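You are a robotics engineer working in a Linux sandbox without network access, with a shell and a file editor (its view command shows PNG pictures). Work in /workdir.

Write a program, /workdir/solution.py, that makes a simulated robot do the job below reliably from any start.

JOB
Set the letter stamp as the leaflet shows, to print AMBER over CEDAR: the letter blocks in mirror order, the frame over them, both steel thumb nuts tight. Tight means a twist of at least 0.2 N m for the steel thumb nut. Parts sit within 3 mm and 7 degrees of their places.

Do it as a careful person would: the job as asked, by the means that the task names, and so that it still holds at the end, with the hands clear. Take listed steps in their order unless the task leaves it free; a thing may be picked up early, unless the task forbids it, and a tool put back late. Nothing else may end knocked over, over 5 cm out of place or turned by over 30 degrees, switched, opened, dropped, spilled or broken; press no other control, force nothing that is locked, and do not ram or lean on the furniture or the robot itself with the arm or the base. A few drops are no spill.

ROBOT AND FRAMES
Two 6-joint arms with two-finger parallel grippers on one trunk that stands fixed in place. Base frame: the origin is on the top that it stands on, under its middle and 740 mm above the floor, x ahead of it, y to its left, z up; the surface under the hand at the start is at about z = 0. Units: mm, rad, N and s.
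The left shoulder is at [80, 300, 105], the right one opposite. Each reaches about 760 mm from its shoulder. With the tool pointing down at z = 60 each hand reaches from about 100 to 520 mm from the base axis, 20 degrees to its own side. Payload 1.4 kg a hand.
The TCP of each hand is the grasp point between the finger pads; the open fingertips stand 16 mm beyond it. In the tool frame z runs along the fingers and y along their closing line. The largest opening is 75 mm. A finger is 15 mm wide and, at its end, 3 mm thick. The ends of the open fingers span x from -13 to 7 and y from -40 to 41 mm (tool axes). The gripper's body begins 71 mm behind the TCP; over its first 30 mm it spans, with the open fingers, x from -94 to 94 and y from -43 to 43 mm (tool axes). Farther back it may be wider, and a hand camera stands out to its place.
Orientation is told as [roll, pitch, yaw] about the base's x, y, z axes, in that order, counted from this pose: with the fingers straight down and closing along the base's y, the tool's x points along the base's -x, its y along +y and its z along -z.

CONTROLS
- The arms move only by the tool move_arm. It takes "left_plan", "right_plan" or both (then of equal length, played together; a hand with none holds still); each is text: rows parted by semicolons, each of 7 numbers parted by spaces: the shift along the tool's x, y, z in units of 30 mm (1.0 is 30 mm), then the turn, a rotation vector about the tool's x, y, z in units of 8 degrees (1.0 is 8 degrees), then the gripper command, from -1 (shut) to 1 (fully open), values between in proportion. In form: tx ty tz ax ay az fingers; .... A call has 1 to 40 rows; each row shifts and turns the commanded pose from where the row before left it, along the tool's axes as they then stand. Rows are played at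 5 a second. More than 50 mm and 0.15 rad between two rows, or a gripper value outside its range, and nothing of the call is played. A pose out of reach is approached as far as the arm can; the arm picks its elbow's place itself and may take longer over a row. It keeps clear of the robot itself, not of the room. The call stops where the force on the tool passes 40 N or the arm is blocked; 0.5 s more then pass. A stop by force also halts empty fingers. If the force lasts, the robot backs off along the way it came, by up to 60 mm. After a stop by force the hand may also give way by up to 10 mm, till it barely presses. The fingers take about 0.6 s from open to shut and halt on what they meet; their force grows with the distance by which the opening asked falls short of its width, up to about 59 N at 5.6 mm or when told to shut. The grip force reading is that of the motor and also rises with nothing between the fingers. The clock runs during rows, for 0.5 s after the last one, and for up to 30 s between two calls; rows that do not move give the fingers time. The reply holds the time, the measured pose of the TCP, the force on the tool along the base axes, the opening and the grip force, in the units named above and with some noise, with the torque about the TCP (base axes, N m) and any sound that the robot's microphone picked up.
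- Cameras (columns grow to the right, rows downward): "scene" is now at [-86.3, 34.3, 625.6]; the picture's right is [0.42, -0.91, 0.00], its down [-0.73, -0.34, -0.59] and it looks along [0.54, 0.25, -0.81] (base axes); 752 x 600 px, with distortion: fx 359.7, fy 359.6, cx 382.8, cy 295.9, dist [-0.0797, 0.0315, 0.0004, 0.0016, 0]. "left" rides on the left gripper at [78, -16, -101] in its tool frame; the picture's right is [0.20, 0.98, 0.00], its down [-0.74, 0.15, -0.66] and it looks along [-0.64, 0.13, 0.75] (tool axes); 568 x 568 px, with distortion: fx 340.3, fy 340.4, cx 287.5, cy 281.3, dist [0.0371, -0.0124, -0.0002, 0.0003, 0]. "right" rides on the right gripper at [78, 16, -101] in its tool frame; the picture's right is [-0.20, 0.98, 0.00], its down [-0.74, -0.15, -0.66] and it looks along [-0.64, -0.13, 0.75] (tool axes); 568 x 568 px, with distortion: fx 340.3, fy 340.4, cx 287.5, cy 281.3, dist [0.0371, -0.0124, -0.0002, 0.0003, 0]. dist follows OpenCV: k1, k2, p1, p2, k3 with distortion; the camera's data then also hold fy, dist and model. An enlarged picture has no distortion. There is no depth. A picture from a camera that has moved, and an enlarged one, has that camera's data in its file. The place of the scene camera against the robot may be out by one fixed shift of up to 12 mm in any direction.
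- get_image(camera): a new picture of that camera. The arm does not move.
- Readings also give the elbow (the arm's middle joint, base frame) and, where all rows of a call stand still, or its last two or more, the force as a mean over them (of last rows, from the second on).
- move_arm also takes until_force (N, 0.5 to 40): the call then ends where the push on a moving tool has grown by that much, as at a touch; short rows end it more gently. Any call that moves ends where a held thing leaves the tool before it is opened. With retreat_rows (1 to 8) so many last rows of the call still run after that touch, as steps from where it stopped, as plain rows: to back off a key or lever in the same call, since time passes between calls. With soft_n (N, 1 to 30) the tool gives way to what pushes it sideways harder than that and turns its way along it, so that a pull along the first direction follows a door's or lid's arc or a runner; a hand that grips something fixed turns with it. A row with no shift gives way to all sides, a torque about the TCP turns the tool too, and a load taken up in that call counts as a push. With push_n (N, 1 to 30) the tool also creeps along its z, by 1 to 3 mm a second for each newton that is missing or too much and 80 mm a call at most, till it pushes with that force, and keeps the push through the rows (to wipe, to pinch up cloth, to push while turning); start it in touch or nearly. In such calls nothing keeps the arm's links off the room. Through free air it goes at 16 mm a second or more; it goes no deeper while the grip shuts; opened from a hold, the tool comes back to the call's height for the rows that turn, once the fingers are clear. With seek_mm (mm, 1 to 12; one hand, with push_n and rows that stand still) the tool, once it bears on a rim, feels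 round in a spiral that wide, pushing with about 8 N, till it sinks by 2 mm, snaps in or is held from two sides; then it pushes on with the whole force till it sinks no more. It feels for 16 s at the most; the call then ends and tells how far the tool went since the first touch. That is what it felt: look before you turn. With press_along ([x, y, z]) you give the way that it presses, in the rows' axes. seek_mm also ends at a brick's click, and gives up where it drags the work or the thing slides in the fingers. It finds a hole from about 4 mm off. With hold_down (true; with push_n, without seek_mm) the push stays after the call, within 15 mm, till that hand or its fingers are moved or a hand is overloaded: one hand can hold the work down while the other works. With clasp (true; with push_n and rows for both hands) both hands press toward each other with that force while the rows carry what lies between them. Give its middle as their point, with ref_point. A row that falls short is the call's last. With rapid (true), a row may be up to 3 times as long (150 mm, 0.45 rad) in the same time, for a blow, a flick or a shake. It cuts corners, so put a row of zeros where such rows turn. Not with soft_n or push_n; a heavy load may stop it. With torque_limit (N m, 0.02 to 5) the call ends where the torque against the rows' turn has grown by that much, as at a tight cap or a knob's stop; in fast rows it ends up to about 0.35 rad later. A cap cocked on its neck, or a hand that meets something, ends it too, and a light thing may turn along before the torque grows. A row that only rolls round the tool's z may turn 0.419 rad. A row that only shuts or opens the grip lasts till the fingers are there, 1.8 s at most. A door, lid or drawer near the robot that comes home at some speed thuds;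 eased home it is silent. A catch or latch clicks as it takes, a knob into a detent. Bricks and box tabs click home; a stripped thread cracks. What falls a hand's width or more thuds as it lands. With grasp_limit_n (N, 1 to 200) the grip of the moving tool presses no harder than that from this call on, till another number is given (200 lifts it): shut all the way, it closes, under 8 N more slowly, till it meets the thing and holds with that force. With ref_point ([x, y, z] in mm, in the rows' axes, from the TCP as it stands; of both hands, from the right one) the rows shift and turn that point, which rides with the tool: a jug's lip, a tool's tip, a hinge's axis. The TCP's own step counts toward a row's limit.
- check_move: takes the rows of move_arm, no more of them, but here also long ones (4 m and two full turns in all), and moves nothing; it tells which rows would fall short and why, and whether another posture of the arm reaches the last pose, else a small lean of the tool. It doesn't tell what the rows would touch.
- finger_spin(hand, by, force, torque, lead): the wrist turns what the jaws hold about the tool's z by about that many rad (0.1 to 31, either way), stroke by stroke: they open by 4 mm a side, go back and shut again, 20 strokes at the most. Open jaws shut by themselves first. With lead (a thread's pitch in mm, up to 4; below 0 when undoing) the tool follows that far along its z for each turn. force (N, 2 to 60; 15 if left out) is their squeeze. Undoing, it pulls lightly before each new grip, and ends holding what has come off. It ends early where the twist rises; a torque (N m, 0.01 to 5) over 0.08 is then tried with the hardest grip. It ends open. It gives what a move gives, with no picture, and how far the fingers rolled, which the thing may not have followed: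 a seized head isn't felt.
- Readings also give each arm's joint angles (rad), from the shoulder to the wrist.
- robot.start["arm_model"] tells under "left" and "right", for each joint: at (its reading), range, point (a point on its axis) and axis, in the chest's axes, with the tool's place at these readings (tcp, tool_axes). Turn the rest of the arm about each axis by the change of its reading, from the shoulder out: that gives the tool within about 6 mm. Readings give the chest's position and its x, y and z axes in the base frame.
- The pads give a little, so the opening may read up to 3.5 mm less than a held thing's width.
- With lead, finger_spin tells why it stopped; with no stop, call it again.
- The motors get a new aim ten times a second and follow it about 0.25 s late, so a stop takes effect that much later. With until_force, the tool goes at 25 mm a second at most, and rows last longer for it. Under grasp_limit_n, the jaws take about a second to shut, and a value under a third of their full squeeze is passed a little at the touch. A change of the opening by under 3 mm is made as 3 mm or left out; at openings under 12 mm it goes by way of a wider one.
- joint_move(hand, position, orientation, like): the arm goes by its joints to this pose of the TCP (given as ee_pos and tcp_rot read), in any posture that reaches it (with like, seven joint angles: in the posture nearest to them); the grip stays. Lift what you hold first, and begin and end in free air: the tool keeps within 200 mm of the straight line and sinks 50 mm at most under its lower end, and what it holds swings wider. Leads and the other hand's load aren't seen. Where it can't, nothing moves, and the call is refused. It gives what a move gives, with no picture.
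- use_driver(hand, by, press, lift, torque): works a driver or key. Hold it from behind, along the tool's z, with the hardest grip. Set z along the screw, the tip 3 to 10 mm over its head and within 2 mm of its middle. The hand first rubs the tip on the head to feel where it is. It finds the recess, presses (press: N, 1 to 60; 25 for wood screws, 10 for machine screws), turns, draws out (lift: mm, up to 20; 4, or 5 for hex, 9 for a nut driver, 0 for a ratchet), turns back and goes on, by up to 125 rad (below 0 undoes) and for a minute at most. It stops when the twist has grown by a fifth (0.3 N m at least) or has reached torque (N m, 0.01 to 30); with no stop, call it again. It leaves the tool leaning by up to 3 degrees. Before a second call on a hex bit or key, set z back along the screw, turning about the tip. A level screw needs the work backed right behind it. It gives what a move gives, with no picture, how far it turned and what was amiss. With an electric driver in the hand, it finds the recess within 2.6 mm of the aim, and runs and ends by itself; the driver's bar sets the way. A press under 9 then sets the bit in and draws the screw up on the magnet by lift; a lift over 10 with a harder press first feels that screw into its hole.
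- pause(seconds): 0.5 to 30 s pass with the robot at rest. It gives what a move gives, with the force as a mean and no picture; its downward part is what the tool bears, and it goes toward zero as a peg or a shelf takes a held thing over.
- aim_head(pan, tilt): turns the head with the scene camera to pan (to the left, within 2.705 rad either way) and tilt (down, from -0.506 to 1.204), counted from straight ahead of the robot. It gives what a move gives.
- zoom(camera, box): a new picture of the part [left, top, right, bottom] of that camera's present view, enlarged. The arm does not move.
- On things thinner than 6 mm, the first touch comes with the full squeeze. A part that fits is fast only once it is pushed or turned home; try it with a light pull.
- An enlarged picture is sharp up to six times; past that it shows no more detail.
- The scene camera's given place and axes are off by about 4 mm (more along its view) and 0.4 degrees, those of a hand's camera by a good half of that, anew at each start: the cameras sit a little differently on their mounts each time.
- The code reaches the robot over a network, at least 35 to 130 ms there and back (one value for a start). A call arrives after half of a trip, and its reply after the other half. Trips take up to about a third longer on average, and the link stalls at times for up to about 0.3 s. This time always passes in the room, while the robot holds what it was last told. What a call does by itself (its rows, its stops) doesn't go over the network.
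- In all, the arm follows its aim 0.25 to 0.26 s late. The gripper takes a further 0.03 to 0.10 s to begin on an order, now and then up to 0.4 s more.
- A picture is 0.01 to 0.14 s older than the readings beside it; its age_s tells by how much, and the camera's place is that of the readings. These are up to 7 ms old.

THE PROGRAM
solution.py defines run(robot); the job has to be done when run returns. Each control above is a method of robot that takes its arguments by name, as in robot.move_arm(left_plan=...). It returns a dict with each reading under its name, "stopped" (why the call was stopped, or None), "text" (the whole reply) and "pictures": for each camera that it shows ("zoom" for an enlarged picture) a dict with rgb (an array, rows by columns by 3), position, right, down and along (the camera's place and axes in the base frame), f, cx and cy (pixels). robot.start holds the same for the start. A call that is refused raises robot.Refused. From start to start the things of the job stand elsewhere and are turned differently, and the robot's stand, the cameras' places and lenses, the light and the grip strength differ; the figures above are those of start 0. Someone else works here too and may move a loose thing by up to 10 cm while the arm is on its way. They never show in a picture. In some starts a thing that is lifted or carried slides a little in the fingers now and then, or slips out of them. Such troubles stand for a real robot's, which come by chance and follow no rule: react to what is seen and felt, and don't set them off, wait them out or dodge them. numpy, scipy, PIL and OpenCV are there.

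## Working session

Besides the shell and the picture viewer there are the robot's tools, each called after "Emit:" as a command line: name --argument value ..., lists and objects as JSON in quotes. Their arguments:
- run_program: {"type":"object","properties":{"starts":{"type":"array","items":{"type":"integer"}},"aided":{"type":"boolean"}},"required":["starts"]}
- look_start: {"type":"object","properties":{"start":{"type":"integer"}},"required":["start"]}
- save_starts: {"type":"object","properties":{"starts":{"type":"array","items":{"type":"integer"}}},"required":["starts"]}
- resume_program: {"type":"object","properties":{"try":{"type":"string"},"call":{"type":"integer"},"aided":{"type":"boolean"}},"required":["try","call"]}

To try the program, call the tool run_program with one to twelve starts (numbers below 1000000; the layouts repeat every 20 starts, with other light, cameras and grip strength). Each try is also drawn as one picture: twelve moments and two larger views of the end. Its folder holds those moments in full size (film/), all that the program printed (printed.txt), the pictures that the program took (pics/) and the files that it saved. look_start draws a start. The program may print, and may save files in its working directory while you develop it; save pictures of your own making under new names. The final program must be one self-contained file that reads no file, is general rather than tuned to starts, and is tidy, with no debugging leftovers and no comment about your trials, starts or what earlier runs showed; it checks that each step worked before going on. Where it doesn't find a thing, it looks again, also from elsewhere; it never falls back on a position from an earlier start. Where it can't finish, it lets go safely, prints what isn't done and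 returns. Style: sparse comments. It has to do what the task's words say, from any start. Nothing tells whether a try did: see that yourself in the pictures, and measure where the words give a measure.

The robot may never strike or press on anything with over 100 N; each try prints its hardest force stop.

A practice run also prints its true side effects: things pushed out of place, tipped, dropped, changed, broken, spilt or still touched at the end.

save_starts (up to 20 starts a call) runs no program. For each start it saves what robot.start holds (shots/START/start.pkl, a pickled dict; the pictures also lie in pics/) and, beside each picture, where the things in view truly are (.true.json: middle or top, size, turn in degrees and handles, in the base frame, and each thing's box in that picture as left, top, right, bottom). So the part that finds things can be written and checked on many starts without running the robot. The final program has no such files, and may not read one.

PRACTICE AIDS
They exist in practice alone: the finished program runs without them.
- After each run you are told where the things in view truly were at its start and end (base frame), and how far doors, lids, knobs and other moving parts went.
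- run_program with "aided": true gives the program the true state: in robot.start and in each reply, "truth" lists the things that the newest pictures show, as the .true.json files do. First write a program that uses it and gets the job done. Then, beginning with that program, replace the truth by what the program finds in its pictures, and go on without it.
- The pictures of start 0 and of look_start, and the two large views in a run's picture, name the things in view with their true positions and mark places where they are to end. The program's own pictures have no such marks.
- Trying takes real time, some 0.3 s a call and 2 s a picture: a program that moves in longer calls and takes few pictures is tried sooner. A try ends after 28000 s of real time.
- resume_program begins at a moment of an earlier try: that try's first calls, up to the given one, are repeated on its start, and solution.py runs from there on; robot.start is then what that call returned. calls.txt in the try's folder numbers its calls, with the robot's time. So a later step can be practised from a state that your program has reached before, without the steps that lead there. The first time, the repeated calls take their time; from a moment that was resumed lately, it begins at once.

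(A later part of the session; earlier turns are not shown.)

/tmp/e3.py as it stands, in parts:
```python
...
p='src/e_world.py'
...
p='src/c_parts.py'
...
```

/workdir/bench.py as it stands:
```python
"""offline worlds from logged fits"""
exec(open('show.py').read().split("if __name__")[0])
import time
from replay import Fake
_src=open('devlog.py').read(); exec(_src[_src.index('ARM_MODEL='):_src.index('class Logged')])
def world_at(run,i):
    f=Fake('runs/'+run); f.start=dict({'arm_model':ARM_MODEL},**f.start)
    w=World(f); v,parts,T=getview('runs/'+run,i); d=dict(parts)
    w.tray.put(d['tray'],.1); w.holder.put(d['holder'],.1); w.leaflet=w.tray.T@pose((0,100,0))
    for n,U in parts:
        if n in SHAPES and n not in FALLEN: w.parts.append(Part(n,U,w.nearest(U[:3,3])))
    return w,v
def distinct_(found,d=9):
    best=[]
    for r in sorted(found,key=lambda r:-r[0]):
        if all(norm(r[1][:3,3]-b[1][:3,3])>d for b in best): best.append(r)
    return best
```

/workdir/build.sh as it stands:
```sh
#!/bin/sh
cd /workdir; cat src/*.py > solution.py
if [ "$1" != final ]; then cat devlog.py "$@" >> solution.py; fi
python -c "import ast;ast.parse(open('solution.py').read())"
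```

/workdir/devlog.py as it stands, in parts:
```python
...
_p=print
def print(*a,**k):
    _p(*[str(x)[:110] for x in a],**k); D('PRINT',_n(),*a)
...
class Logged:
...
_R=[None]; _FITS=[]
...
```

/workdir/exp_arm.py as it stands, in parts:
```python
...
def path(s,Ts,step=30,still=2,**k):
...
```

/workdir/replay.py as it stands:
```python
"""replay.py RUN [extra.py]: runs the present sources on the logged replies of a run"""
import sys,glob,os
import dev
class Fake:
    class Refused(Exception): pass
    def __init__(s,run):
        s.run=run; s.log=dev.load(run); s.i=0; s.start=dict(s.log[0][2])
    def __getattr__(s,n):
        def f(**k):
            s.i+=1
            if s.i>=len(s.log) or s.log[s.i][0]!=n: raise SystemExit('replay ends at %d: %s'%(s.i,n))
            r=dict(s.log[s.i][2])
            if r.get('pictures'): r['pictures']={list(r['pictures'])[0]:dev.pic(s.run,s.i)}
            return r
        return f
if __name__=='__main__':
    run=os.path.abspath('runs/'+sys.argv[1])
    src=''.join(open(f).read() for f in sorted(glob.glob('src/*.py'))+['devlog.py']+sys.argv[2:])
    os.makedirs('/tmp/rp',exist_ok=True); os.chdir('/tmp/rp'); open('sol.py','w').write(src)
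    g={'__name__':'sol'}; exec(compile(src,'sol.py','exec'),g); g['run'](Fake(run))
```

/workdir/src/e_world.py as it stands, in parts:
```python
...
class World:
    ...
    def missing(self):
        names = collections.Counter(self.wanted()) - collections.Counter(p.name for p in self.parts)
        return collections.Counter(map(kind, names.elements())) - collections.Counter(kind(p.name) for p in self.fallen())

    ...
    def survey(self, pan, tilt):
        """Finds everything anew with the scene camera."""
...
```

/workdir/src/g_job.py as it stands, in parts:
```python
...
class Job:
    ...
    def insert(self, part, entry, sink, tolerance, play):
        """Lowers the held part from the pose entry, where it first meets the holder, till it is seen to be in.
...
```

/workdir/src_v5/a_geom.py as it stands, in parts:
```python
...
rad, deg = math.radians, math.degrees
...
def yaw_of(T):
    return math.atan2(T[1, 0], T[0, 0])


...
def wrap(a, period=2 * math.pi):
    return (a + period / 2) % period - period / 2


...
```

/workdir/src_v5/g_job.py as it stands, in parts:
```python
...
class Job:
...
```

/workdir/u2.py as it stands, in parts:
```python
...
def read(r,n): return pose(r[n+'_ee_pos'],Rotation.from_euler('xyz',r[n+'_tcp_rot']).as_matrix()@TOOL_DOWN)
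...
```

```bash
cd /workdir && cat src/g_job.py; cat devlog.py; cat x7.py
```

```text
# ---------------------------------------------------------------- the job

class Job:
    def __init__(self, robot):
        self.robot, self.world = robot, World(robot)
        self.planner = Planner(self.world)
        self.troubles = (Trouble, robot.Refused, ArithmeticError, LookupError, ValueError, cv2.error)
        self.holder, self.tray = self.world.holder, self.world.tray
        self.hand, self.goal, self.tight = None, None, set()

    # getting about and looking

    def park(self, hand):
        outward = math.copysign(1, hand.chain.point[0, 1])
        hand.check(hand.run(hand.way(hand.reachable(hand.unpolar(outward * rad(15), 200, 165, 0, -.1, 0)), 165)))

    def use(self, hand):
        if self.hand not in (None, hand):
            self.park(self.hand)
        fresh, self.hand = self.hand is not hand, hand
        return fresh

    def look(self, mark, lens='wide', without=None):
        """Takes a picture and places it by a landmark; away from the landmarks it does without."""
        world, view = self.world, self.hand.picture(lens)
        if not world.sight(self.hand, view, mark, without):
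            if mark.outside(self.hand.T[:3, 3]) < 12:
                raise Trouble('the %s is not where it was' % mark.name)
            world.sight(self.hand, view, self.tray if mark is self.holder else self.holder)
        return view

    def look_around(self, mark, enough):
        """Looks at a landmark from several sides with the hands' cameras, till enough() is known."""
        world, options = self.world, []
        for hand, side, along in itertools.product(world.hands, (-1, 1), (0, -.6, .6)):
            T = mark.T @ hand_down(along * mark.half[0], side * (mark.half[1] + 9), 95, side * (along - math.pi / 2))
            options.append((self.planner.strain(hand, T, 0) + abs(along), len(options), hand, T))
        for cost, _, hand, T in sorted(options)[:6]:
            if enough() or cost == math.inf:
                break
            self.use(hand)
            hand.check(hand.run(hand.way(hand.command(T), 150), rest=2))
            view = self.look(mark)
            if not world.oriented:
                world.orient(view)
            if world.missing():
                middle = view.on_level((view.w / 2, view.h / 3), 20)[0]
                world.gather(view, middle, 80)
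                world.gather_fallen([(view, middle)])

    # carrying

    def call(self, hand, T, mark):
        """Puts a hand to work near T. One that is new here first looks from higher up, and then this gives True."""
        fresh = self.use(hand)
        if fresh:
            high = hand.reachable(shifted(hand.command(T), (100 - T[2, 3]) * UP))
            hand.check(hand.run(hand.way(high, 165) + hand.wind_up(high, high, 0), rest=2))
            self.look(mark)
        return fresh

    def arrive(self, hand, T, mark, opening):
        self.goal = T
        self.call(hand, T, mark)
        hand.opening = opening
        hand.come_to(hand.command(T), 7, CLEAR + 22)

    def settle(self, goal, rise, tolerance):
        """Corrects the hand's pose till it is at goal(), which takes a fresh look each time."""
        hand = self.hand
        for attempt in range(7):
            miss = gap(goal(), hand.T)
            error = max(norm(miss[:2]), deg(abs(miss[5])), deg(norm(miss[3:5])) - 1.5 + tolerance)
            if error < tolerance + (0, 0, .15, .3, .6, .9, 2.5)[attempt]:
                return miss
            if norm(miss[3:]) > .6:
                break
            hand.come_to(nudged(hand.aim, miss * (.65 if attempt and norm(miss[:2]) < 1.5 else 1)), rise)
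        raise Trouble('the %s hand does not get to its place' % hand.side)

    def take(self, hand, part, grip):
        mark, closing = part.base, (part.T @ grip.T)[:3, 1]
        back, rise = (UP - closing * closing[2]) / math.sqrt(1 - closing[2] ** 2), 19.
        self.arrive(hand, shifted(part.T @ grip.T, rise * back), mark, grip.opening)

        def goal():
            self.world.find(part, self.look(mark, without=part))
            return shifted(part.T @ grip.T, rise * back)

        self.world.awkward.append(part.T[:3, 3])
        miss = self.settle(goal, 6, 1.5)
        hand.slide(back * (miss[2] / back[2] - rise), rest=1)
        if not hand.grip(grip.width) and hand.width > grip.width and part.name in LETTERS:
            hand.set_opening(grip.opening, 4)
            hand.slide(2.5 * UP, rest=1)
            hand.grip(grip.width)
        if not (hand.holds(grip.width) or part.name == 'fallen letter' and 11 < hand.width < 22):
            raise Trouble('the %s was not gripped' % part.label)
        view = self.look(mark, without=part)
        part.home = mark, part.local
        part.put(part.T, hand)
        part.square()
        part.gripped = part.local
        self.world.in_hand(part, view if part.name == 'frame' else hand.picture('close'), standing=True)
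        part.gripped = part.local
        self.world.awkward = [p for p in self.world.awkward if norm((p - part.T[:3, 3])[:2]) > 15]

    def lift_over(self, part, T):
        """Carries the held part to the pose T, clear of what stands on the way."""
        hand, self.goal = self.hand, T @ inv(part.local)
        hand.slide(10 * UP, 4)
        hand.come_to(hand.command(self.goal), 6, CLEAR + 4 + norm(part.local[:3, 3]))

    def set_down(self, part, mark, stop):
        """Stands the held part at a stop, which is given in the axes of a landmark."""
        hand = self.hand

        def goal(height):
            return shifted(mark.T @ stop, height * UP) @ inv(part.local)

        if part.name in FALLEN:
            return self.lay_down(part, goal(9))
        hand.come_to(hand.command(goal(10)), 3, 0 if norm(gap(goal(0), hand.T)[:2]) < 15 else CLEAR + 30)
        view = self.look(mark)
        self.world.in_hand(part, view if part.name == 'frame' else hand.picture('close'))
        hand.come_to(nudged(hand.aim, gap(goal(3), hand.T)), 2)
        self.look(mark)
        hand.slide((0, 0, gap(goal(-.5), hand.T)[2]), 2, rest=1)
        part.put(flat(*part.T[:2, 3], stop[2, 3], yaw_of(part.T)), mark)
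        hand.set_opening(min(75, hand.width + 10), 4)
        hand.slide(22 * UP)

    def lay_down(self, part, above):
        """Lowers the held part from a pose till the wrist feels it touch, and lets it drop onto a face."""
        hand, forces, self.goal = self.hand, [], above
        hand.slide(10 * UP, 4)
        hand.come_to(hand.command(above), 6, TALL + 20)
        while len(forces) < 3 or (forces[-1] < np.median(forces[:3]) + 4.5 and len(forces) < 13):
            hand.slide(-1.5 * UP, rest=2)
            forces.append(hand.reply[hand.side + '_wrist_force'][2])
        self.report('touch', np.array(forces))
        hand.slide(1.5 * UP)
        self.world.parts.remove(part)
        hand.set_opening(hand.width + 14, 4)
        hand.slide(40 * UP, 5)

    def stand_up(self, part):
        """Looks at a fallen part from a second side, then puts it in a free place, upright or nearer to that."""
        middle, options = part.T[:3, 3], []
        for hand, yaw, lean in itertools.product(self.world.hands, range(0, 360, 15), (0, -14, 14)):
            T = pose(middle) @ Grip(0, 45, yaw, lean).T
            parallax = norm(np.cross(*((e - middle) / norm(e - middle) for e in (part.eye, apply(T, (78, 0, -101))))))
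            options.append((self.planner.strain(hand, T, 10) + 10 * max(0., .65 - parallax) + abs(lean) / 14, hand, T))
        cost, hand, T = min(options, key=lambda option: option[0])
        if cost < math.inf:
            self.arrive(hand, T, part.base, 60)
            view = self.look(part.base, without=part)
            found = self.world.tumbled(part.name, view, part.T[:3, 3], 18, part)
            if not found:
                self.world.awkward.append(middle)
                raise Trouble('the %s is not where it was' % part.label)
            part.put(found[0][1])
        leg = self.planner.righting(part, self.hand)
        if not leg.hand:
            raise Trouble('no hand gets at the %s' % part.label)
        mark = self.world.nearest(leg.goal[:3, 3])
        stop = inv(mark.T) @ leg.goal
        self.take(leg.hand, part, leg.grip)
        self.set_down(part, mark, stop)

    def fetch(self, name, target, places, grips, any_grips):
        """Takes a part in a grip that suits one of some places on a landmark; gives that part and place."""
        for _ in range(7):
            goals = [target.T @ place for place in places]
            legs = [(self.planner.route(p, goals, grips, any_grips, self.hand), p) for p in self.world.loose(name)]
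            leg, part = min(legs, key=lambda c: c[0].cost, default=(Leg(), None))
            if not leg.hand:
                break
            mark, goal = part.base, inv(target.T if leg.last else part.base.T) @ leg.goal
            if self.call(leg.hand, part.T @ leg.grip.T, mark):
                continue
            self.take(leg.hand, part, leg.grip)
            if leg.last:
                return part, goal
            self.set_down(part, mark, goal)
        raise Trouble('no %s can be brought to the %s' % (label(name), target.name))

    # assembling

    def insert(self, part, entry, sink, tolerance, play):
        """Lowers the held part from the pose entry, where it first meets the holder, till it is seen to be in.
        Gives False if it doesn't go in or has slid by more than play in the fingers."""
        hand, lens = self.hand, 'wide' if part.name == 'frame' else 'close'
        rise, aside = 20 if part.name in LETTERS else 12, np.zeros(3)

        def goal(height):
            view = hand.picture(lens)
            if not self.world.sight(hand, view, self.holder):
                raise Trouble('the holder is not where it was')
            self.world.in_hand(part, view)
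            return shifted(self.holder.T @ entry, aside + height * UP) @ inv(part.local)

        self.lift_over(part, shifted(self.holder.T @ entry, 23 * UP))
        self.look(self.holder)
        hand.come_to(nudged(hand.aim, gap(goal(4), hand.T)), rise, 0)
        for offset in (0, 0, .9, -.9, 1.7, -1.7):
            aside = offset * hand.T[:3, 0] * (1, 1, 0)
            miss = self.settle(lambda: goal(3), rise, tolerance)
            if part.slid() > play:
                break
            hover = hand.aim
            hand.slide((0, 0, miss[2] - 3 - sink), 1.5, rest=1)
            after = gap(goal(0), hand.T)
            if 1.5 < after[2] < sink - 1.5:
                hand.slide(-2.5 * UP, 1.5, rest=1)
                after = gap(goal(0), hand.T)
            self.report(miss, after)
            if after[2] > sink - 1.8:
                return True
            hand.come_to(nudged(hover, after * (1, 1, 0, 0, 0, 0) + miss * (0, 0, 1, 1, 1, 1)), rise, 0)
        return False

    def report(self, *a):
        pass

    def mount(self, name, entries, grips, any_grips, sink, tolerance, play):
        """Brings a part to one of the entries of its seat and sets it in by about sink mm."""
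        for _ in range(3):
            part, entry = self.fetch(name, self.holder, entries, grips, any_grips)
            if self.insert(part, entry, sink, tolerance, play):
                return part
            self.set_down(part, *part.home)
        raise Trouble('the %s does not go into its place' % label(name))

    def leave(self, part, seat, opening):
        """Lets go of a part over its seat and checks that it sits there."""
        self.hand.set_opening(opening, 4)
        part.base, part.local, part.seat = self.holder, SEATS[seat][1], seat
        self.hand.slide(24 * UP, 5, rest=2)
        self.world.check_seat(seat, self.look(self.holder, 'wide' if part.name == 'frame' else 'close', part))
        if not self.world.seated(seat):
            raise Trouble('the %s does not sit in its place' % part.label)

    def set_row(self, row):
        """Fills five pockets from one end, so that the fingers have a neighbour on one side only."""
        def cost(side):
            name, pocket = SEATS[row[2]]
            return min([self.planner.route(part, [self.holder.T @ pocket], letter_grips((0, 180), (side,)), letter_grips(),
                                           self.hand).cost for part in self.world.loose(name)], default=0)

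        seated = self.world.seated
        side = -1 if seated(row[0]) else 1 if seated(row[-1]) else min((-1, 1), key=cost)
        for seat in row[::-side]:
            if not seated(seat):
                name, pocket = SEATS[seat]
                grips = letter_grips((0, 180), [s for s in (-1, 1) if seat + s in row and seated(seat + s)])
                part = self.mount(name, [shifted(pocket, POCKET_DEPTH * UP)], grips, letter_grips(), 6, .6, 3.5)
                self.leave(part, seat, 21)

    def set_frame(self, seat):
        T = self.world.loose('frame')[0].T
        floor = RIM if self.holder.outside(T[:3, 3]) < 5 else TRAY_FLOOR if self.tray.outside(T[:3, 3]) < 30 else 0
        grips = frame_grips(T[2, 3] - floor)
        part = self.mount('frame', [flat(0, 0, STUD_TOP, yaw) for yaw in (0, math.pi)], grips, grips, 8, .7, 30)
        tips = apply(self.hand.T, box_corners((-5.7, -30, TIP), (7.3, 30, TIP)))[:, 2].min()
        self.hand.slide((0, 0, RIM + 1.5 - min(tips, part.T[2, 3])), 1.5, rest=1)
        self.leave(part, seat, 70)
        self.press_frame(self.world.seated(seat))

    def press_frame(self, frame):
        """Pushes the frame home, should it hang on the way, with the shut fingers between the rows."""
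        leg = self.planner.leg(frame, frame.T, [frame.T], frame_grips(.8), self.hand)
        if leg.hand:
            def goal():
                self.look(self.holder, without=frame)
                return self.holder.T @ above

            above = flat(0, 0, RIM + FRAME_TOP + 18, 0) @ leg.grip.T
            self.arrive(leg.hand, self.holder.T @ above, self.holder, 0)
            miss = self.settle(goal, 6, 2)
            leg.hand.slide((0, 0, miss[2] - 21), 2, rest=1)
            self.leave(frame, frame.seat, 0)

    def set_nut(self, seat):
        entries = [flat(SEATS[seat][1][0, 3], 0, STUD_TOP, yaw) for yaw in np.radians(np.arange(0, 360, 30))]
        self.leave(self.mount('nut', entries, NUT_GRIPS, NUT_GRIPS, NUT_LEAD, .7, 6), seat, 34)

    def tighten(self, nut):
        """Runs a nut down stroke by stroke, then turns it slowly till the wrist feels it tight."""
        hand, first, last = self.planner.stroke(nut.T, self.hand)
        if not hand or first - last < .9:
            raise Trouble('no hand has room to turn the nut')
        grip, first = Grip(25.4, NUT_BOSS + 1.5, 0, 0, 0), first - .2

        def at(yaw, rise=0.):
            return shifted(flat(*nut.T[:3, 3], yaw), rise * UP) @ grip.T

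        def arc(start, end, step=.14):
            return [nudged(hand.command(at(a)), lag) for a in np.linspace(start, end, math.ceil(abs(end - start) / step) + 2)[1:]]

        def look(rise=0.):
            view = self.look(self.holder, 'close', nut)
< truncated lines 305-311 >
...:
            hand.set_opening(34)
            yaw = first + wrap(hand_yaw(hand.T) - first + 2) - 2
            hand.check(hand.run(arc(yaw, first + .2) + arc(first + .2, first), rest=1))
            for _ in range(3):
                miss = gap(look(), hand.T)
                if norm(miss[:2]) < 2.2 and abs(miss[2]) < 2:
                    break
                lag[:3] += miss[:3] * .7
                hand.check(hand.run(hand.line(nudged(hand.command(at(first)), lag), 2), rest=1))
            if not hand.grip(grip.width):
                raise Trouble('the nut was not gripped')

        self.arrive(hand, at(first, 18), self.holder, 34)
        miss = self.settle(lambda: look(18), 6, 1.5)
        hand.slide((0, 0, miss[2] - 18))
        free, turned, lag = [.05], 0., np.clip(gap(hand.aim, hand.command(at(first))), -8, 8) * (1, 1, 1, 1, 1, 0)
        while turned < 75:
            regrip()
            stopped = hand.run(arc(first, last), rest=1, torque_limit=.25)
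            twist = hand.reply[hand.side + '_torque'][2]
            turned += first - last
            self.report('stroke', deg(first - last), stopped, nut.T[2, 3], hand.reply[hand.side + '_wrist_force'], twist, hand.width)
            if not stopped and twist < np.median(free) + .15:
                free.append(twist)
            elif nut.T[2, 3] < NUT_SEAT + 2.5:
                regrip()
                twists = [0.]
                for M in arc(first, first - .7, .05):
                    hand.check(hand.run([M], rest=2))
                    twists.append(hand.reply[hand.side + '_torque'][2] - np.median(free))
                    if min(twists[-2:]) > .36:
                        break
                self.report('twists', np.array(twists))
                if np.minimum(twists[1:], twists[:-1]).max() > .26:
                    hand.set_opening(34, 4)
                    hand.slide(24 * UP, 5)
                    return self.tight.add(nut.seat)
        raise Trouble('the nut does not get tight')

    # the whole

    def back_off(self):
        """Takes the working hand out of the way, with what it still holds."""
        hand, part = self.hand, self.world.held()
        if hand:
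            hand.run([], rest=2)
            if part and hand.width < 7:
                self.world.parts.remove(part)
                self.world.upset = True
            if not self.world.held():
                hand.set_opening(min(75, hand.width + 7), 4)
            hand.slide(max(0., 80 - hand.T[2, 3]) * UP, 5)
            self.park(hand)
            self.hand = hand if self.world.held() else None

    def take_stock(self, attempt):
        """Gets the hands clear and empty, and finds where everything is."""
        world = self.world
        self.back_off()
        for hand in world.hands:
            if not hand.lenses:
                self.park(hand)
                hand.find_fingers()
        world.survey(*((0, 1), (.3, .95), (-.3, .95))[attempt % 3])
        if world.held():
            self.set_down(world.held(), *world.held().home)
        self.look_around(self.holder, lambda: world.oriented)
        for mark in (self.tray, self.holder):
            self.look_around(mark, lambda: world.fallen() or not world.missing())
        if not world.oriented:
            raise Trouble("the holder's red strip is not in sight")
        self.tight = {seat for seat in self.tight if world.seated(seat)}

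    def undone(self):
        return ['the %s is not in its place' % label(name) if not self.world.seated(seat) else 'a nut is not tight'
                for seat, (name, _) in enumerate(SEATS)
                if not self.world.seated(seat) or (name == 'nut' and seat not in self.tight)
                ] + ['the spare letter %s is not in its place' % name for name in self.world.strays()]

    def next_stage(self):
        """Does the letters, or else the frame and the nuts; what is done is checked before more is put over it."""
        seated = self.world.seated
        if self.world.fallen():
            return self.stand_up(min(self.world.fallen(), key=lambda part: self.planner.righting(part, self.hand).cost))
        if not all(seated(seat) for seat in range(10)):
            if seated(10):
                raise Trouble('a letter is not seen under the frame')
            for row in (range(5), range(5, 10)):
                self.set_row(row)
            return
        if not seated(10):
            if not self.world.loose('frame'):
                raise Trouble('the frame is not in sight')
            self.set_frame(10)
        elif seated(10).T[2, 3] > RIM + 2 and not (seated(11) or seated(12)):
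            self.press_frame(seated(10))
        for seat in (11, 12):
            if not seated(seat):
                self.set_nut(seat)
            if seat not in self.tight:
                self.tighten(seated(seat))
        for name in self.world.strays():
            part, stop = self.fetch(name, self.tray, [self.world.spares[name]], letter_grips(), letter_grips())
            self.set_down(part, self.tray, stop)

    def let_go(self):
        """Lowers what is still held till it touches, and opens the hand."""
        hand, part = self.hand, self.world.held()
        if part:
            mark, stop = part.home
            T = mark.T @ stop @ inv(part.local)
            hand.come_to(hand.command(shifted(T, 25 * UP)), 3, CLEAR + 30)
            hand.run(hand.line(hand.command(T), 2), until_force=8)
            self.world.parts.remove(part)
        self.back_off()

    def run(self):
        stuck, left = 0, math.inf
        while stuck <= (12 if self.world.upset else 6):
            try:
                self.take_stock(stuck)
                if not self.undone():
                    return print('Done: the stamp is set and both nuts are tight.')
                self.next_stage()
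            except self.troubles as trouble:
                print('Looking again:', trouble)
                self.planner.setbacks += [self.goal] if self.hand and self.goal is not None else []
            stuck, left = (0 if len(self.undone()) < left else stuck + 1), min(left, len(self.undone()))
        try:
            self.let_go()
        except self.troubles as trouble:
            print('While letting go:', trouble)
        print('Not done:', '; '.join(self.undone()) or 'the last check')


def run(robot):
    Job(robot).run()


import pickle, time as _time
np.set_printoptions(precision=2,suppress=True,linewidth=200)
_LOG=open('dev.txt','w')
def D(*a): _p(*a,file=_LOG,flush=True)
_p=print
def print(*a,**k):
    _p(*[str(x)[:110] for x in a],**k); D('PRINT',_n(),*a)
U6=np.array([1,1,1,57.3,57.3,57.3])
ARM_MODEL={'left': {'at': [0.00419, 0.43459, 0.0, 1.26693, 1.43484, 1.56573, 0.00855], 'range': [[-2.58309, 3.01942], [-1.53589, 2.05949], [0.0, 0.0], [0.03491, 3.05433], [-1.53589, 1.53589], [0.03491, 3.10669], [-2.05949, 2.05949]], 'point': [[60.0, 300.0, -40.9], [80.0, 299.9, 0.0], [80.0, 299.9, 0.0], [191.2, 299.4, 239.5], [441.9, 298.4, 267.0], [481.8, 298.2, 193.2], [442.5, 298.2, 157.7]], 'axis': [[0.0, 0.0, -1.0], [0.0042, 1.0, 0.0], [0.0, 0.0, 0.0], [0.0042, 1.0, 0.0], [0.0042, 1.0, 0.0], [1.0, -0.0042, 0.0052], [-0.0051, 0.005, 1.0]], 'slides': [False, False, False, False, False, False, False], 'tcp': [399.1, 297.4, 26.5], 'tool_axes': [[-1.0, -0.0045, -0.0051], [-0.0044, 1.0, -0.0051], [0.0051, -0.005, -1.0]]}, 'right': {'at': [0.00384, 0.43406, 0.0, 1.27077, 1.43292, 1.56661, 0.00803], 'range': [[-2.58309, 3.01942], [-1.53589, 2.05949], [0.0, 0.0], [0.03491, 3.05433], [-1.53589, 1.53589], [0.03491, 3.10669], [-2.05949, 2.05949]], 'point': [[60.0, -300.0, -40.9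], [80.0, -299.9, 0.0], [80.0, -299.9, 0.0], [191.0, -299.5, 239.6], [441.8, -298.5, 266.3], [481.6, -298.3, 192.4], [442.3, -298.4, 157.0]], 'axis': [[0.0, 0.0, 1.0], [-0.0039, 1.0, 0.0], [0.0, 0.0, 0.0], [-0.0039, 1.0, 0.0], [-0.0039, 1.0, 0.0], [-1.0, -0.0039, -0.0038], [0.0037, 0.0042, -1.0]], 'slides': [False, False, False, False, False, False, False], 'tcp': [398.7, -297.6, 25.8], 'tool_axes': [[-1.0, 0.0042, -0.0037], [0.0042, 1.0, 0.0043], [0.0037, 0.0042, -1.0]]}}
class Logged:
    def __init__(s,robot):
        s._r=robot; s.start=dict({'arm_model':ARM_MODEL},**robot.start); s.Refused=robot.Refused; s.log=[('start',{},s.strip(robot.start))]; s.pics=0
    def strip(s,r):
        r=dict(r); r['pictures']={c:{k:v for k,v in p.items() if k!='rgb'} for c,p in r.get('pictures',{}).items()}
        return r
    def __getattr__(s,n):
        def f(**k):
            try: r=getattr(s._r,n)(**k)
            except s._r.Refused as e:
                s.log.append((n,k,{'refused':str(e)})); D('REFUSED',n,e); raise
            s.log.append((n,k,s.strip(r)))
            if r.get('pictures'): s.pics+=1
            if r.get('stopped') or 'out of reach' in r['text']: D('  STOP',len(s.log)-1,r.get('stopped'),r['text'][:150].replace('\n',' | '))
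            for line in r['text'].split('\n'):
                if 'sound' in line.lower() or 'heard' in line.lower(): D('  HEARD',len(s.log)-1,line)
            return r
        return f
_R=[None]; _FITS=[]
def _n(): return len(_R[0].log)-1
def _wrap(cls,name,after):
    old=getattr(cls,name,None)
    if old is None: return
    def new(self,*a,**k):
        r=old(self,*a,**k); after(self,r,*a,**k); return r
    setattr(cls,name,new)
_sight=World.sight
def sight(self,eye,view,mark,without=None):
    L=mark.T; V=eye.place(view).T; t=_time.process_time(); r=_sight(self,eye,view,mark,without)
    D('  [%d] sight'%_n(),getattr(eye,'side','head'),mark.name,None if r is None else (gap(r.T,L)*U6,round(r.support,2),r.count),round(_time.process_time()-t,1))
    _FITS.append((_n(),view.T,view.lens,getattr(eye,'width',None),[(p.name,p.T) for p in self.parts+[self.holder,self.tray]],eye.T))
    return r
World.sight=sight
def _note(self,view,hand,extra=()):
    if _FITS and _FITS[-1][0]==_n(): _FITS.pop()
    _FITS.append((_n(),view.T,view.lens,getattr(hand,'width',None),[(p.name,p.T) for p in self.parts+[self.holder,self.tray]],getattr(hand,'T',None)))
def _inh(self,r,part,view,standing=False):
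    D('  [%d] in_hand'%_n(),part.name,'standing' if standing else '',gap(part.local,part.gripped)*U6,round(r.support,2),r.count); _note(self,view,part.base)
_wrap(World,'in_hand',_inh)
def _seat(self,r,seat,view):
    ok=self.seated(seat) is not None
    if ok or r.support>.55 or view.lens=='close': D('  [%d] seat'%_n(),seat,SEATS[seat][0],ok,gap(r.T,self.holder.T@SEATS[seat][1])*U6,round(r.support,2),r.count,round(SHAPES[SEATS[seat][0]].likeness(view,r.T),2) if seat<10 else '')
_wrap(World,'check_seat',_seat)
_find=World.find
def find(self,part,view):
    T=part.T; t=_time.process_time(); _find(self,part,view); D('  [%d] find'%_n(),part.name,gap(part.T,T)*U6,round(_time.process_time()-t,1))
World.find=find
def _gather(self,r,view,*a):
    D('  [%d] gather'%_n(),''.join(p.name if len(p.name)==1 else '?' if p.name in FALLEN else p.name[0] for p in self.parts),dict(self.missing())); _note(self,view,None)
_wrap(World,'gather',_gather)
def _survey(self,r,*a):
    D('  survey',' '.join('%s(%.1f,%.1f,%.1f,%.0f)'%(p.name,*p.T[:3,3],deg(yaw_of(p.T))) for p in self.parts+[self.holder,self.tray]))
_wrap(World,'survey',_survey)
def _report(self,*a):
    if isinstance(a[0],str): return D('  [%d]'%_n(),*[round(x,2) if isinstance(x,float) else x[:40] if isinstance(x,str) else x for x in a])
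    miss,after=a; R=self.holder.T[:3,:3].T
    D('   try',R@miss[:3],miss[3:]*57,'->',R@after[:3],after[3:]*57,self.hand.reply[self.hand.side+'_wrist_force'])
Job.report=_report
_route=Planner.route
_take=Job.take
def take(self,hand,part,grip):
    D('TAKE',_n(),part.name,hand.side,'lean %.0f'%deg(math.acos(-grip.T[2,2]))); _take(self,hand,part,grip)
Job.take=take
_sd=Job.set_down
def set_down(self,part,*a):
    D('DOWN',_n(),part.name,'slid %.1f'%part.slid()); _sd(self,part,*a)
Job.set_down=set_down
def _tum(s,r,name,view,middle,half,part=None):
    r=r[0] if r else (0,None)
    if r[0] or part: D('  [%d] tumbled'%_n(),name,round(r[0],2),None if r[1] is None else (r[1][:3,3],round(deg(tilt_of(r[1])))))
    if part and r[1] is not None: _FITS.append((_n(),view.T,view.lens,_FITS[-1][3],[(p.name,r[1] if p is part else p.T) for p in s.parts+[s.holder,s.tray]],_FITS[-1][5]))
_wrap(World,'tumbled',_tum)
_wrap(Planner,'righting',lambda s,r,part,b:D('RIGHT',_n(),part.name,*([] if not r.hand else [r.hand.side,'cost %.1f'%r.cost,'w',r.grip.width,'phi',r.grip.lean,'pick',(part.T@r.grip.T)[2,:3],'put',(r.goal@r.grip.T)[2,:3],'at',r.goal[:3,3],'tilt %.0f'%deg(tilt_of(r.goal))])))
_wrap(Job,'leave',lambda s,r,part,*a:D('SET',_n(),part.name))
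_wrap(Job,'tighten',lambda s,r,*a:D('TIGHT',_n()))
_wrap(World,'orient',lambda s,r,v:D('  [%d] orient'%_n(),s.oriented,deg(yaw_of(s.holder.T))))
_wrap(Job,'settle',lambda s,r,*a,**k:D('  [%d] settled'%_n(),r*U6))
_wrap(Hand,'find_fingers',lambda s,r:D('fingers',s.side,r,gap(s.mount,np.eye(4))*U6))
_wrap(Hand,'grip',lambda s,r,*a,**k:D('  [%d] grip'%_n(),s.width,r))
_run=run
def run(robot):
    r=_R[0]=Logged(robot)
    try: _run(r)
    finally:
        pickle.dump(r.log,open('log.pkl','wb')); pickle.dump(_FITS,open('fits.pkl','wb'))
        _p('calls',len(r.log),'pics',r.pics)

_J=[None]; _dropped=set(); _count=[None]; _rng=[None]
_init=Job.__init__
def _i2(self,robot): _init(self,robot); _J[0]=self
Job.__init__=_i2
_lo=Job.lift_over
def _lift(self,part,T):
    w=self.world
    if _rng[0] is None: _rng[0]=np.random.default_rng(int(abs(w.holder.T[0,3])*1000)%9973)
    key=sum(map(bool,map(w.seated,range(13))))
    if key not in _dropped:
        _dropped.add(key)
        if _rng[0].random()<DROP_P[kind(part.name)]: _count[0]=int(_rng[0].integers(4,62))
    _lo(self,part,T)
Job.lift_over=_lift
_hr=Hand.run
def _run2(self,poses,openings=None,rest=0,**o):
    poses=list(poses); held=_J[0].world.held() if _J[0] else None
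    if _count[0] is not None and (held is None or openings is not None): _count[0]=None
    if _count[0] is not None:
        if _count[0]<len(poses):
            k=_count[0]; _count[0]=None; poses=(poses+[poses[-1]]*2)[:k+2]; n=len(poses)
            _hr(self,poses,[0]*k+[self.width+7]*(n-k),rest=1)
            _hr(self,[self.aim]*2,[0,0],rest=1) if held.name!='frame' else None
            self.width=min(self.width,1.)
            r=self.robot.get_image(camera='scene')
            D('DROP',_n(),held.name,held.T[:3,3]); _pending[0]=True
            if held.name=='frame': _J[0].world.parts.remove(held); _J[0].world.upset=True; self.width=70
            return 'forced drop'
        _count[0]-=len(poses)
    return _hr(self,poses,openings,rest,**o)
Hand.run=_run2
_pending=[False]
_sv=World.survey
def _sv2(self,*a):
    try: _sv(self,*a)
    finally:
        if self.upset:
            tr=self.robot.get_image(camera='scene').get('truth',[])
            D('TRUTH',_n(),[(t['name'][-5:],t['centre'],t['yaw'],t['tilt']) for t in tr if t['tilt']])
World.survey=_sv2
DROP_P={'letter':.6,'frame':1.,'nut':.6}
```

```bash
cd /workdir && ./build.sh && ls runs | tail -30 && cat > /tmp/z30.py <<'EOF'
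import sys,glob,os,time
sys.path.insert(0,'/workdir')
from replay import Fake
import dev
src=''.join(open(f).read() for f in sorted(glob.glob('src/*.py'))+['devlog.py'])
runs=[os.path.abspath('runs/'+r) for r in sys.argv[2:]]
d='/tmp/rp'+sys.argv[1]
os.makedirs(d,exist_ok=True); os.chdir(d); exec(src)
for RUN in runs:
    f=Fake(RUN); r=_R[0]=Logged(f); job=Job(r); w=job.world; f.i=4; t=time.time()
    try: w.survey(0,1)
    except SystemExit as e: _p('exit',e)
    y=yaw_of(w.tray.T)
    _p(RUN[-11:],len(w.parts),dict(w.missing()),' '.join('%s%.0f'%(p.name if len(p.name)==1 else p.name[0],deg(wrap(yaw_of(p.T)-y))) for p in sorted(w.parts,key=lambda p:p.name) if p.name!='nut'),round(time.time()-t))
EOF
(./py /tmp/z30.py a 034_start39 034_start40 034_start41 034_start42 > /tmp/oa.txt 2>&1 &) ; ./py /tmp/z30.py b 027_start35 027_start36 027_start37 027_start38; sleep 5; cat /tmp/oa.txt
```

```text
024_start27
025_start28
025_start29
025_start30
025_start31
026_start31
026_start32
026_start33
026_start34
027_start35
027_start36
027_start37
027_start38
028_start13
028_start20
028_start28
028_start7
029_start37
030_start37
033_start37
034_start39
034_start40
034_start41
034_start42
035_start37
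036_start20
037_start20
037_start21
037_start33
037_start36
027_start35 17 {} A0 A-0 B-0 C-1 D-1 E0 E0 K-0 L-0 M-0 P-0 R0 R-1 T0 f-0 14
027_start36 17 {} A-1 A-1 B-1 C-0 D0 E0 E0 K-1 L-1 M-1 P-0 R-0 R0 T0 f-180 15
027_start37 17 {} A-0 A0 B0 C-0 D-0 E-0 E-1 K-0 L0 M-0 P-0 R-0 R-0 T-1 f-0 11
027_start38 17 {} A-1 A-0 B0 C0 D-0 E-0 E-0 K-1 L-1 M-0 P-0 R-0 R-0 T-0 f-0 11
034_start39 17 {} A-0 A-0 B-0 C-0 D-0 E0 E-0 K-0 L-0 M-0 P-0 R0 R-0 T0 f180 10
034_start40 17 {} A-0 A-0 B-1 C-1 D-0 E0 E0 K-1 L-1 M-1 P-0 R-0 R0 T-0 f180 16
034_start41 17 {} A-0 A-0 B-0 C-0 D-0 E0 E-0 K-1 L-0 M-1 P-0 R-0 R-0 T-0 f0 11
034_start42 17 {} A-1 A-1 B1 C-0 D-0 E-1 E-0 K-1 L-1 M0 P-0 R-0 R-0 T-0 f0 12
```

```bash
cd /workdir && (./py /tmp/z30.py a 025_start28 025_start29 025_start30 025_start31 024_start26 > /tmp/oa.txt 2>&1 &) ; ./py /tmp/z30.py b 026_start32 026_start33 026_start34 037_start20 037_start21 024_start27; sleep 5; cat /tmp/oa.txt; cat /tmp/z23.py; cat rc.sh sm.sh ex.sh
```

```text
026_start32 17 {} A-0 A-0 B-0 C-1 D-0 E-0 E0 K-0 L-0 M-0 P-0 R-0 R-0 T-0 f180 13
026_start33 17 {} A-1 A-1 B1 C0 D-0 E-0 E-0 K-1 L-1 M1 P-0 R0 R0 T-0 f0 16
026_start34 17 {} A-0 A-0 B-1 C-0 D0 E0 E-0 K-1 L-0 M-0 P0 R0 R-0 T-0 f-0 18
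037_start20 17 {} A-1 A-1 B-1 C-1 D-0 E-0 E0 K-1 L-1 M-1 P-1 R-0 R-0 T-0 f-180 22
037_start21 17 {} A-0 A0 B1 C-0 D-0 E-0 E-0 K-0 L-0 M0 P0 R-0 R-0 T-0 f-0 25
024_start27 17 {} A-1 A-1 B-1 C1 D0 E0 E-0 K-1 L-1 M-0 P-0 R0 R0 T-0 f0 21
025_start28 17 {} A1 A0 B0 C-0 D0 E-0 E-0 K1 L0 M0 P0 R-0 R-0 T-0 f180 15
025_start29 17 {} A0 A1 B-0 C-0 D0 E0 E0 K0 L-0 M-0 P0 R-0 R-0 T-0 f180 12
025_start30 17 {} A-1 A-0 B-0 C-0 D-0 E0 E0 K-0 L-0 M-0 P-0 R0 R-0 T0 f180 17
025_start31 17 {} A0 A-1 B-0 C-0 D-0 E-0 E-1 K-1 L0 M-0 P-0 R-0 R-0 T-1 f-180 22
024_start26 17 {} A-0 A0 B0 C-0 D-0 E-0 E-0 K0 L0 M-0 P-0 R-0 R-0 T-1 f0 26
exec(open('bench.py').read())
L,N='fallen letter','fallen nut'
jobs=[('037_start36',77,(58,60,70,71,72,73,74,75,76),L),('037_start21',608,(601,602,603),L),('037_start33',358,(356,357,358),L),('037_start33',756,(754,756),L),('037_start20',209,(207,209),L),('035_start37',87,(85,86,87),N),('037_start33',37,(35,37),L)]
for run,e,tiles,name in jobs[int(sys.argv[1])::2]:
    w,_=world_at(run,e); w.parts=[p for p in w.parts if not(p.name=='nut' and 395<p.T[0,3]<402) and not(p.name=='L' and p.base is w.holder)]
    for i in tiles:
        v=getview('runs/'+run,i)[0]; middle=v.on_level((v.w/2,v.h/2),20)[0]; t=time.time()
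        r=w.tumbled(name,v,middle,95)
        print(run[-2:],i,[(round(s,2),U[:3,3].round().tolist(),round(deg(tilt_of(U)))) for s,U in r[:3]],round(time.time()-t),flush=True)
#!/bin/sh
# rc.sh run from to : recovery lines
awk -v a=$2 -v b=$3 '{ if (match($0,/\[[0-9]+\]/) && RSTART<4) n=substr($0,RSTART+1,RLENGTH-2)+0; else if ($1 ~ /^(RIGHT|TAKE|SET|PRINT|DOWN|TIGHT|STOP|DROP|TRUTH)$/) n=$2+0; if (n>=a && n<=b) print }' runs/$1/dev.txt | grep "tumbled\|RIGHT\|touch\|PRINT\|TAKE.*fallen\|STOP\|DROP\|TRUTH\|^SET${4:+\\|$4}" | sed 's/array//g; s/  */ /g; s/fallen letter/FL/; s/Looking again: //; s/\([0-9]\)\.[0-9]*\([],]\| *\]\)/\1\2/g; s/(the readings.*//' | cut -c1-125
#!/bin/sh
for r in "$@"; do echo; printf "== $r "; awk '/^   try/{n++} /^TAKE/{printf "%s",substr($4,1,1)} /^DOWN/{printf "{down %s %s %s}",$2,$3,$5; n=0} /^SET/{printf "%s%s ",$3,(n>1?"(" n ")":""); n=0} /\] stroke/{printf "."} /^TIGHT/{printf "T "} /^RIGHT/{printf "<up %s %s>",$2,$4} /^PRINT|STOP|HEARD|REFUSED/{print "\n   " substr($0,1,110)}' runs/$r/dev.txt; done; echo
#!/bin/sh
# ex.sh run from to : log lines of these calls
awk -v a=$2 -v b=$3 '{ if (match($0,/\[[0-9]+\]/) && RSTART<4) n=substr($0,RSTART+1,RLENGTH-2)+0; else if ($1 ~ /^(RIGHT|TAKE|SET|PRINT|DOWN|TIGHT|STOP)$/) n=$2+0; if (n>=a && n<=b) print }' runs/$1/dev.txt | grep -v "\] seat [0-9] " | sed 's/array//g; s/np.float64//g; s/  */ /g; s/(the readings.*//; s/([(]*\[/[/g; s/\[ /[/g' | cut -c1-${4:-130}
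```

```bash
cd /workdir && sed -n 298,316p src/g_job.py && awk 'length>120{print FILENAME":"FNR": "length}' src/*.py && cat ed.py && (python -m pyflakes --version; python -m pycodestyle --version) 2>&1 | head -3
```

```text
            return shifted(flat(*nut.T[:3, 3], yaw), rise * UP) @ grip.T

        def arc(start, end, step=.14):
            return [nudged(hand.command(at(a)), lag) for a in np.linspace(start, end, math.ceil(abs(end - start) / step) + 2)[1:]]

        def look(rise=0.):
            view = self.look(self.holder, 'close', nut)
            fit = best_fit('nut', view, [nut.T], doubt((.1, .1, 1, .005, .005, 1e-4)), self.world.around(nut))
            if fit.support < .5:
                raise Trouble('the nut is not on its stud')
            nut.local = shifted(nut.local, gap(fit.T, nut.T)[2] * UP)
            return at(first, rise)

        def regrip():
            hand.set_opening(34)
            yaw = first + wrap(hand_yaw(hand.T) - first + 2) - 2
            hand.check(hand.run(arc(yaw, first + .2) + arc(first + .2, first), rest=1))
            for _ in range(3):
                miss = gap(look(), hand.T)
src/a_geom.py:102: 123
src/b_vision.py:87: 128
src/c_parts.py:99: 123
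src/c_parts.py:108: 123
src/c_parts.py:134: 121
src/c_parts.py:171: 126
src/c_parts.py:180: 125
src/c_parts.py:249: 126
src/c_parts.py:251: 123
src/d_hand.py:234: 122
src/e_world.py:115: 122
src/e_world.py:187: 123
src/e_world.py:292: 123
src/e_world.py:314: 123
src/e_world.py:330: 129
src/e_world.py:384: 125
src/e_world.py:435: 125
src/e_world.py:445: 121
src/e_world.py:512: 123
src/e_world.py:540: 123
src/e_world.py:545: 121
src/f_plan.py:77: 122
src/f_plan.py:82: 133
src/g_job.py:250: 123
src/g_job.py:301: 130
src/g_job.py:333: 133
def edit(p,*pairs):
    s=open(p).read()
    for a,b in pairs:
        assert s.count(a)==1,(p,a,s.count(a))
        s=s.replace(a,b)
    open(p,'w').write(s)
def between(p,a,b):
    s=open(p).read(); i=s.index(a); return s[i:s.index(b,i)]
python3.13: No module named pyflakes
python3.13: No module named pycodestyle
```

```bash
cd /workdir && cat src/*.py > /tmp/all.py && python - <<'EOF'
import ast,re,collections
s=open('/tmp/all.py').read(); t=ast.parse(s)
names=[]
for n in ast.walk(t):
    if isinstance(n,(ast.FunctionDef,ast.ClassDef)): names.append(n.name)
    if isinstance(n,ast.Name) and isinstance(n.ctx,ast.Store): names.append(n.id)
    if isinstance(n,ast.Attribute) and isinstance(n.ctx,ast.Store): names.append(n.attr)
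    if isinstance(n,ast.arg): names.append(n.arg)
c=collections.Counter(re.findall(r'\w+',s))
print([n for n in set(names) if c[n]==1])
loads={n.attr for n in ast.walk(t) if isinstance(n,ast.Attribute) and isinstance(n.ctx,ast.Load)}
print({n.attr for n in ast.walk(t) if isinstance(n,ast.Attribute) and isinstance(n.ctx,ast.Store)}-loads)
for f in ast.walk(t):
    if isinstance(f,ast.FunctionDef):
        ld={n.id for n in ast.walk(f) if isinstance(n,ast.Name) and isinstance(n.ctx,ast.Load)}
        st={n.id for n in ast.walk(f) if isinstance(n,ast.Name) and isinstance(n.ctx,ast.Store)}|{a.arg for a in f.args.args}
        u=st-ld-{'_','self'}
        if u: print(f.name,u)
EOF
./sm.sh 034_start39 034_start40 034_start41 034_start42; grep -n "^SET" runs/034_start39/dev.txt | tail -5;  grep -n "^SET" runs/034_start40/dev.txt | tail -5; grep "survey" -B1 runs/034_start39/dev.txt | grep gather | cut -c1-60
```

```text
['tilt_of']
set()

== 034_start39 lA lM lB lE lR lC lE lD lA lR lframe frame lnut ........................................
     STOP 514 stopped in row 8 (left hand): the torque grew by the amount asked; the commanded pose is now the me
.T lnut .............................................
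     STOP 803 stopped in row 3 (left hand): the torque grew by the amount asked; the commanded pose is now the me
.T 
   PRINT 831 Done: the stamp is set and both nuts are tight.

== 034_start40 lA lM lB lE lR lC lE(2) lD lA lR(2) lframe frame lnut ..............
     STOP 412 stopped in row 6 (left hand): the torque grew by the amount asked; the commanded pose is now the me
.T rnut .............
     STOP 540 stopped in row 8 (right hand): the torque grew by the amount asked; the commanded pose is now the m
.T 
   PRINT 568 Done: the stamp is set and both nuts are tight.

== 034_start41 rR rE rB rM rA rR rA(2) rD(2) rE rC rframe frame rnut .............
     STOP 410 stopped in row 7 (right hand): the torque grew by the amount asked; the commanded pose is now the m
.T rnut .............
     STOP 525 stopped in row 18 (right hand): the torque grew by the amount asked; the commanded pose is now the 
.T 
   PRINT 551 Done: the stamp is set and both nuts are tight.

== 034_start42 lA(4) l{down 64 M 0.0}lM r{down 107 B 0.0}rB rE rR r{down 192 C 0.0}rC rE r{down 251 D 0.0}rD r{down 291 A 0.0}rA(3) r{down 346 R 0.0}rR rframe frame rnut .............
     STOP 533 stopped in row 9 (right hand): the torque grew by the amount asked; the commanded pose is now the m
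.T rnut ........................
     STOP 719 stopped in row 10 (left hand): the torque grew by the amount asked; the commanded pose is now the m
.T 
   PRINT 747 Done: the stamp is set and both nuts are tight.

225:SET 230 R
264:SET 265 frame
270:SET 273 frame
289:SET 292 nut
455:SET 564 nut
287:SET 261 R
331:SET 299 frame
338:SET 309 frame
359:SET 328 nut
440:SET 455 nut
  [11] gather fABAPLCKMnnDEERRT {}
  [241] gather REBMARADECfPLKnnT {}
  [831] gather REBMARADECfnnLPKT {}
```

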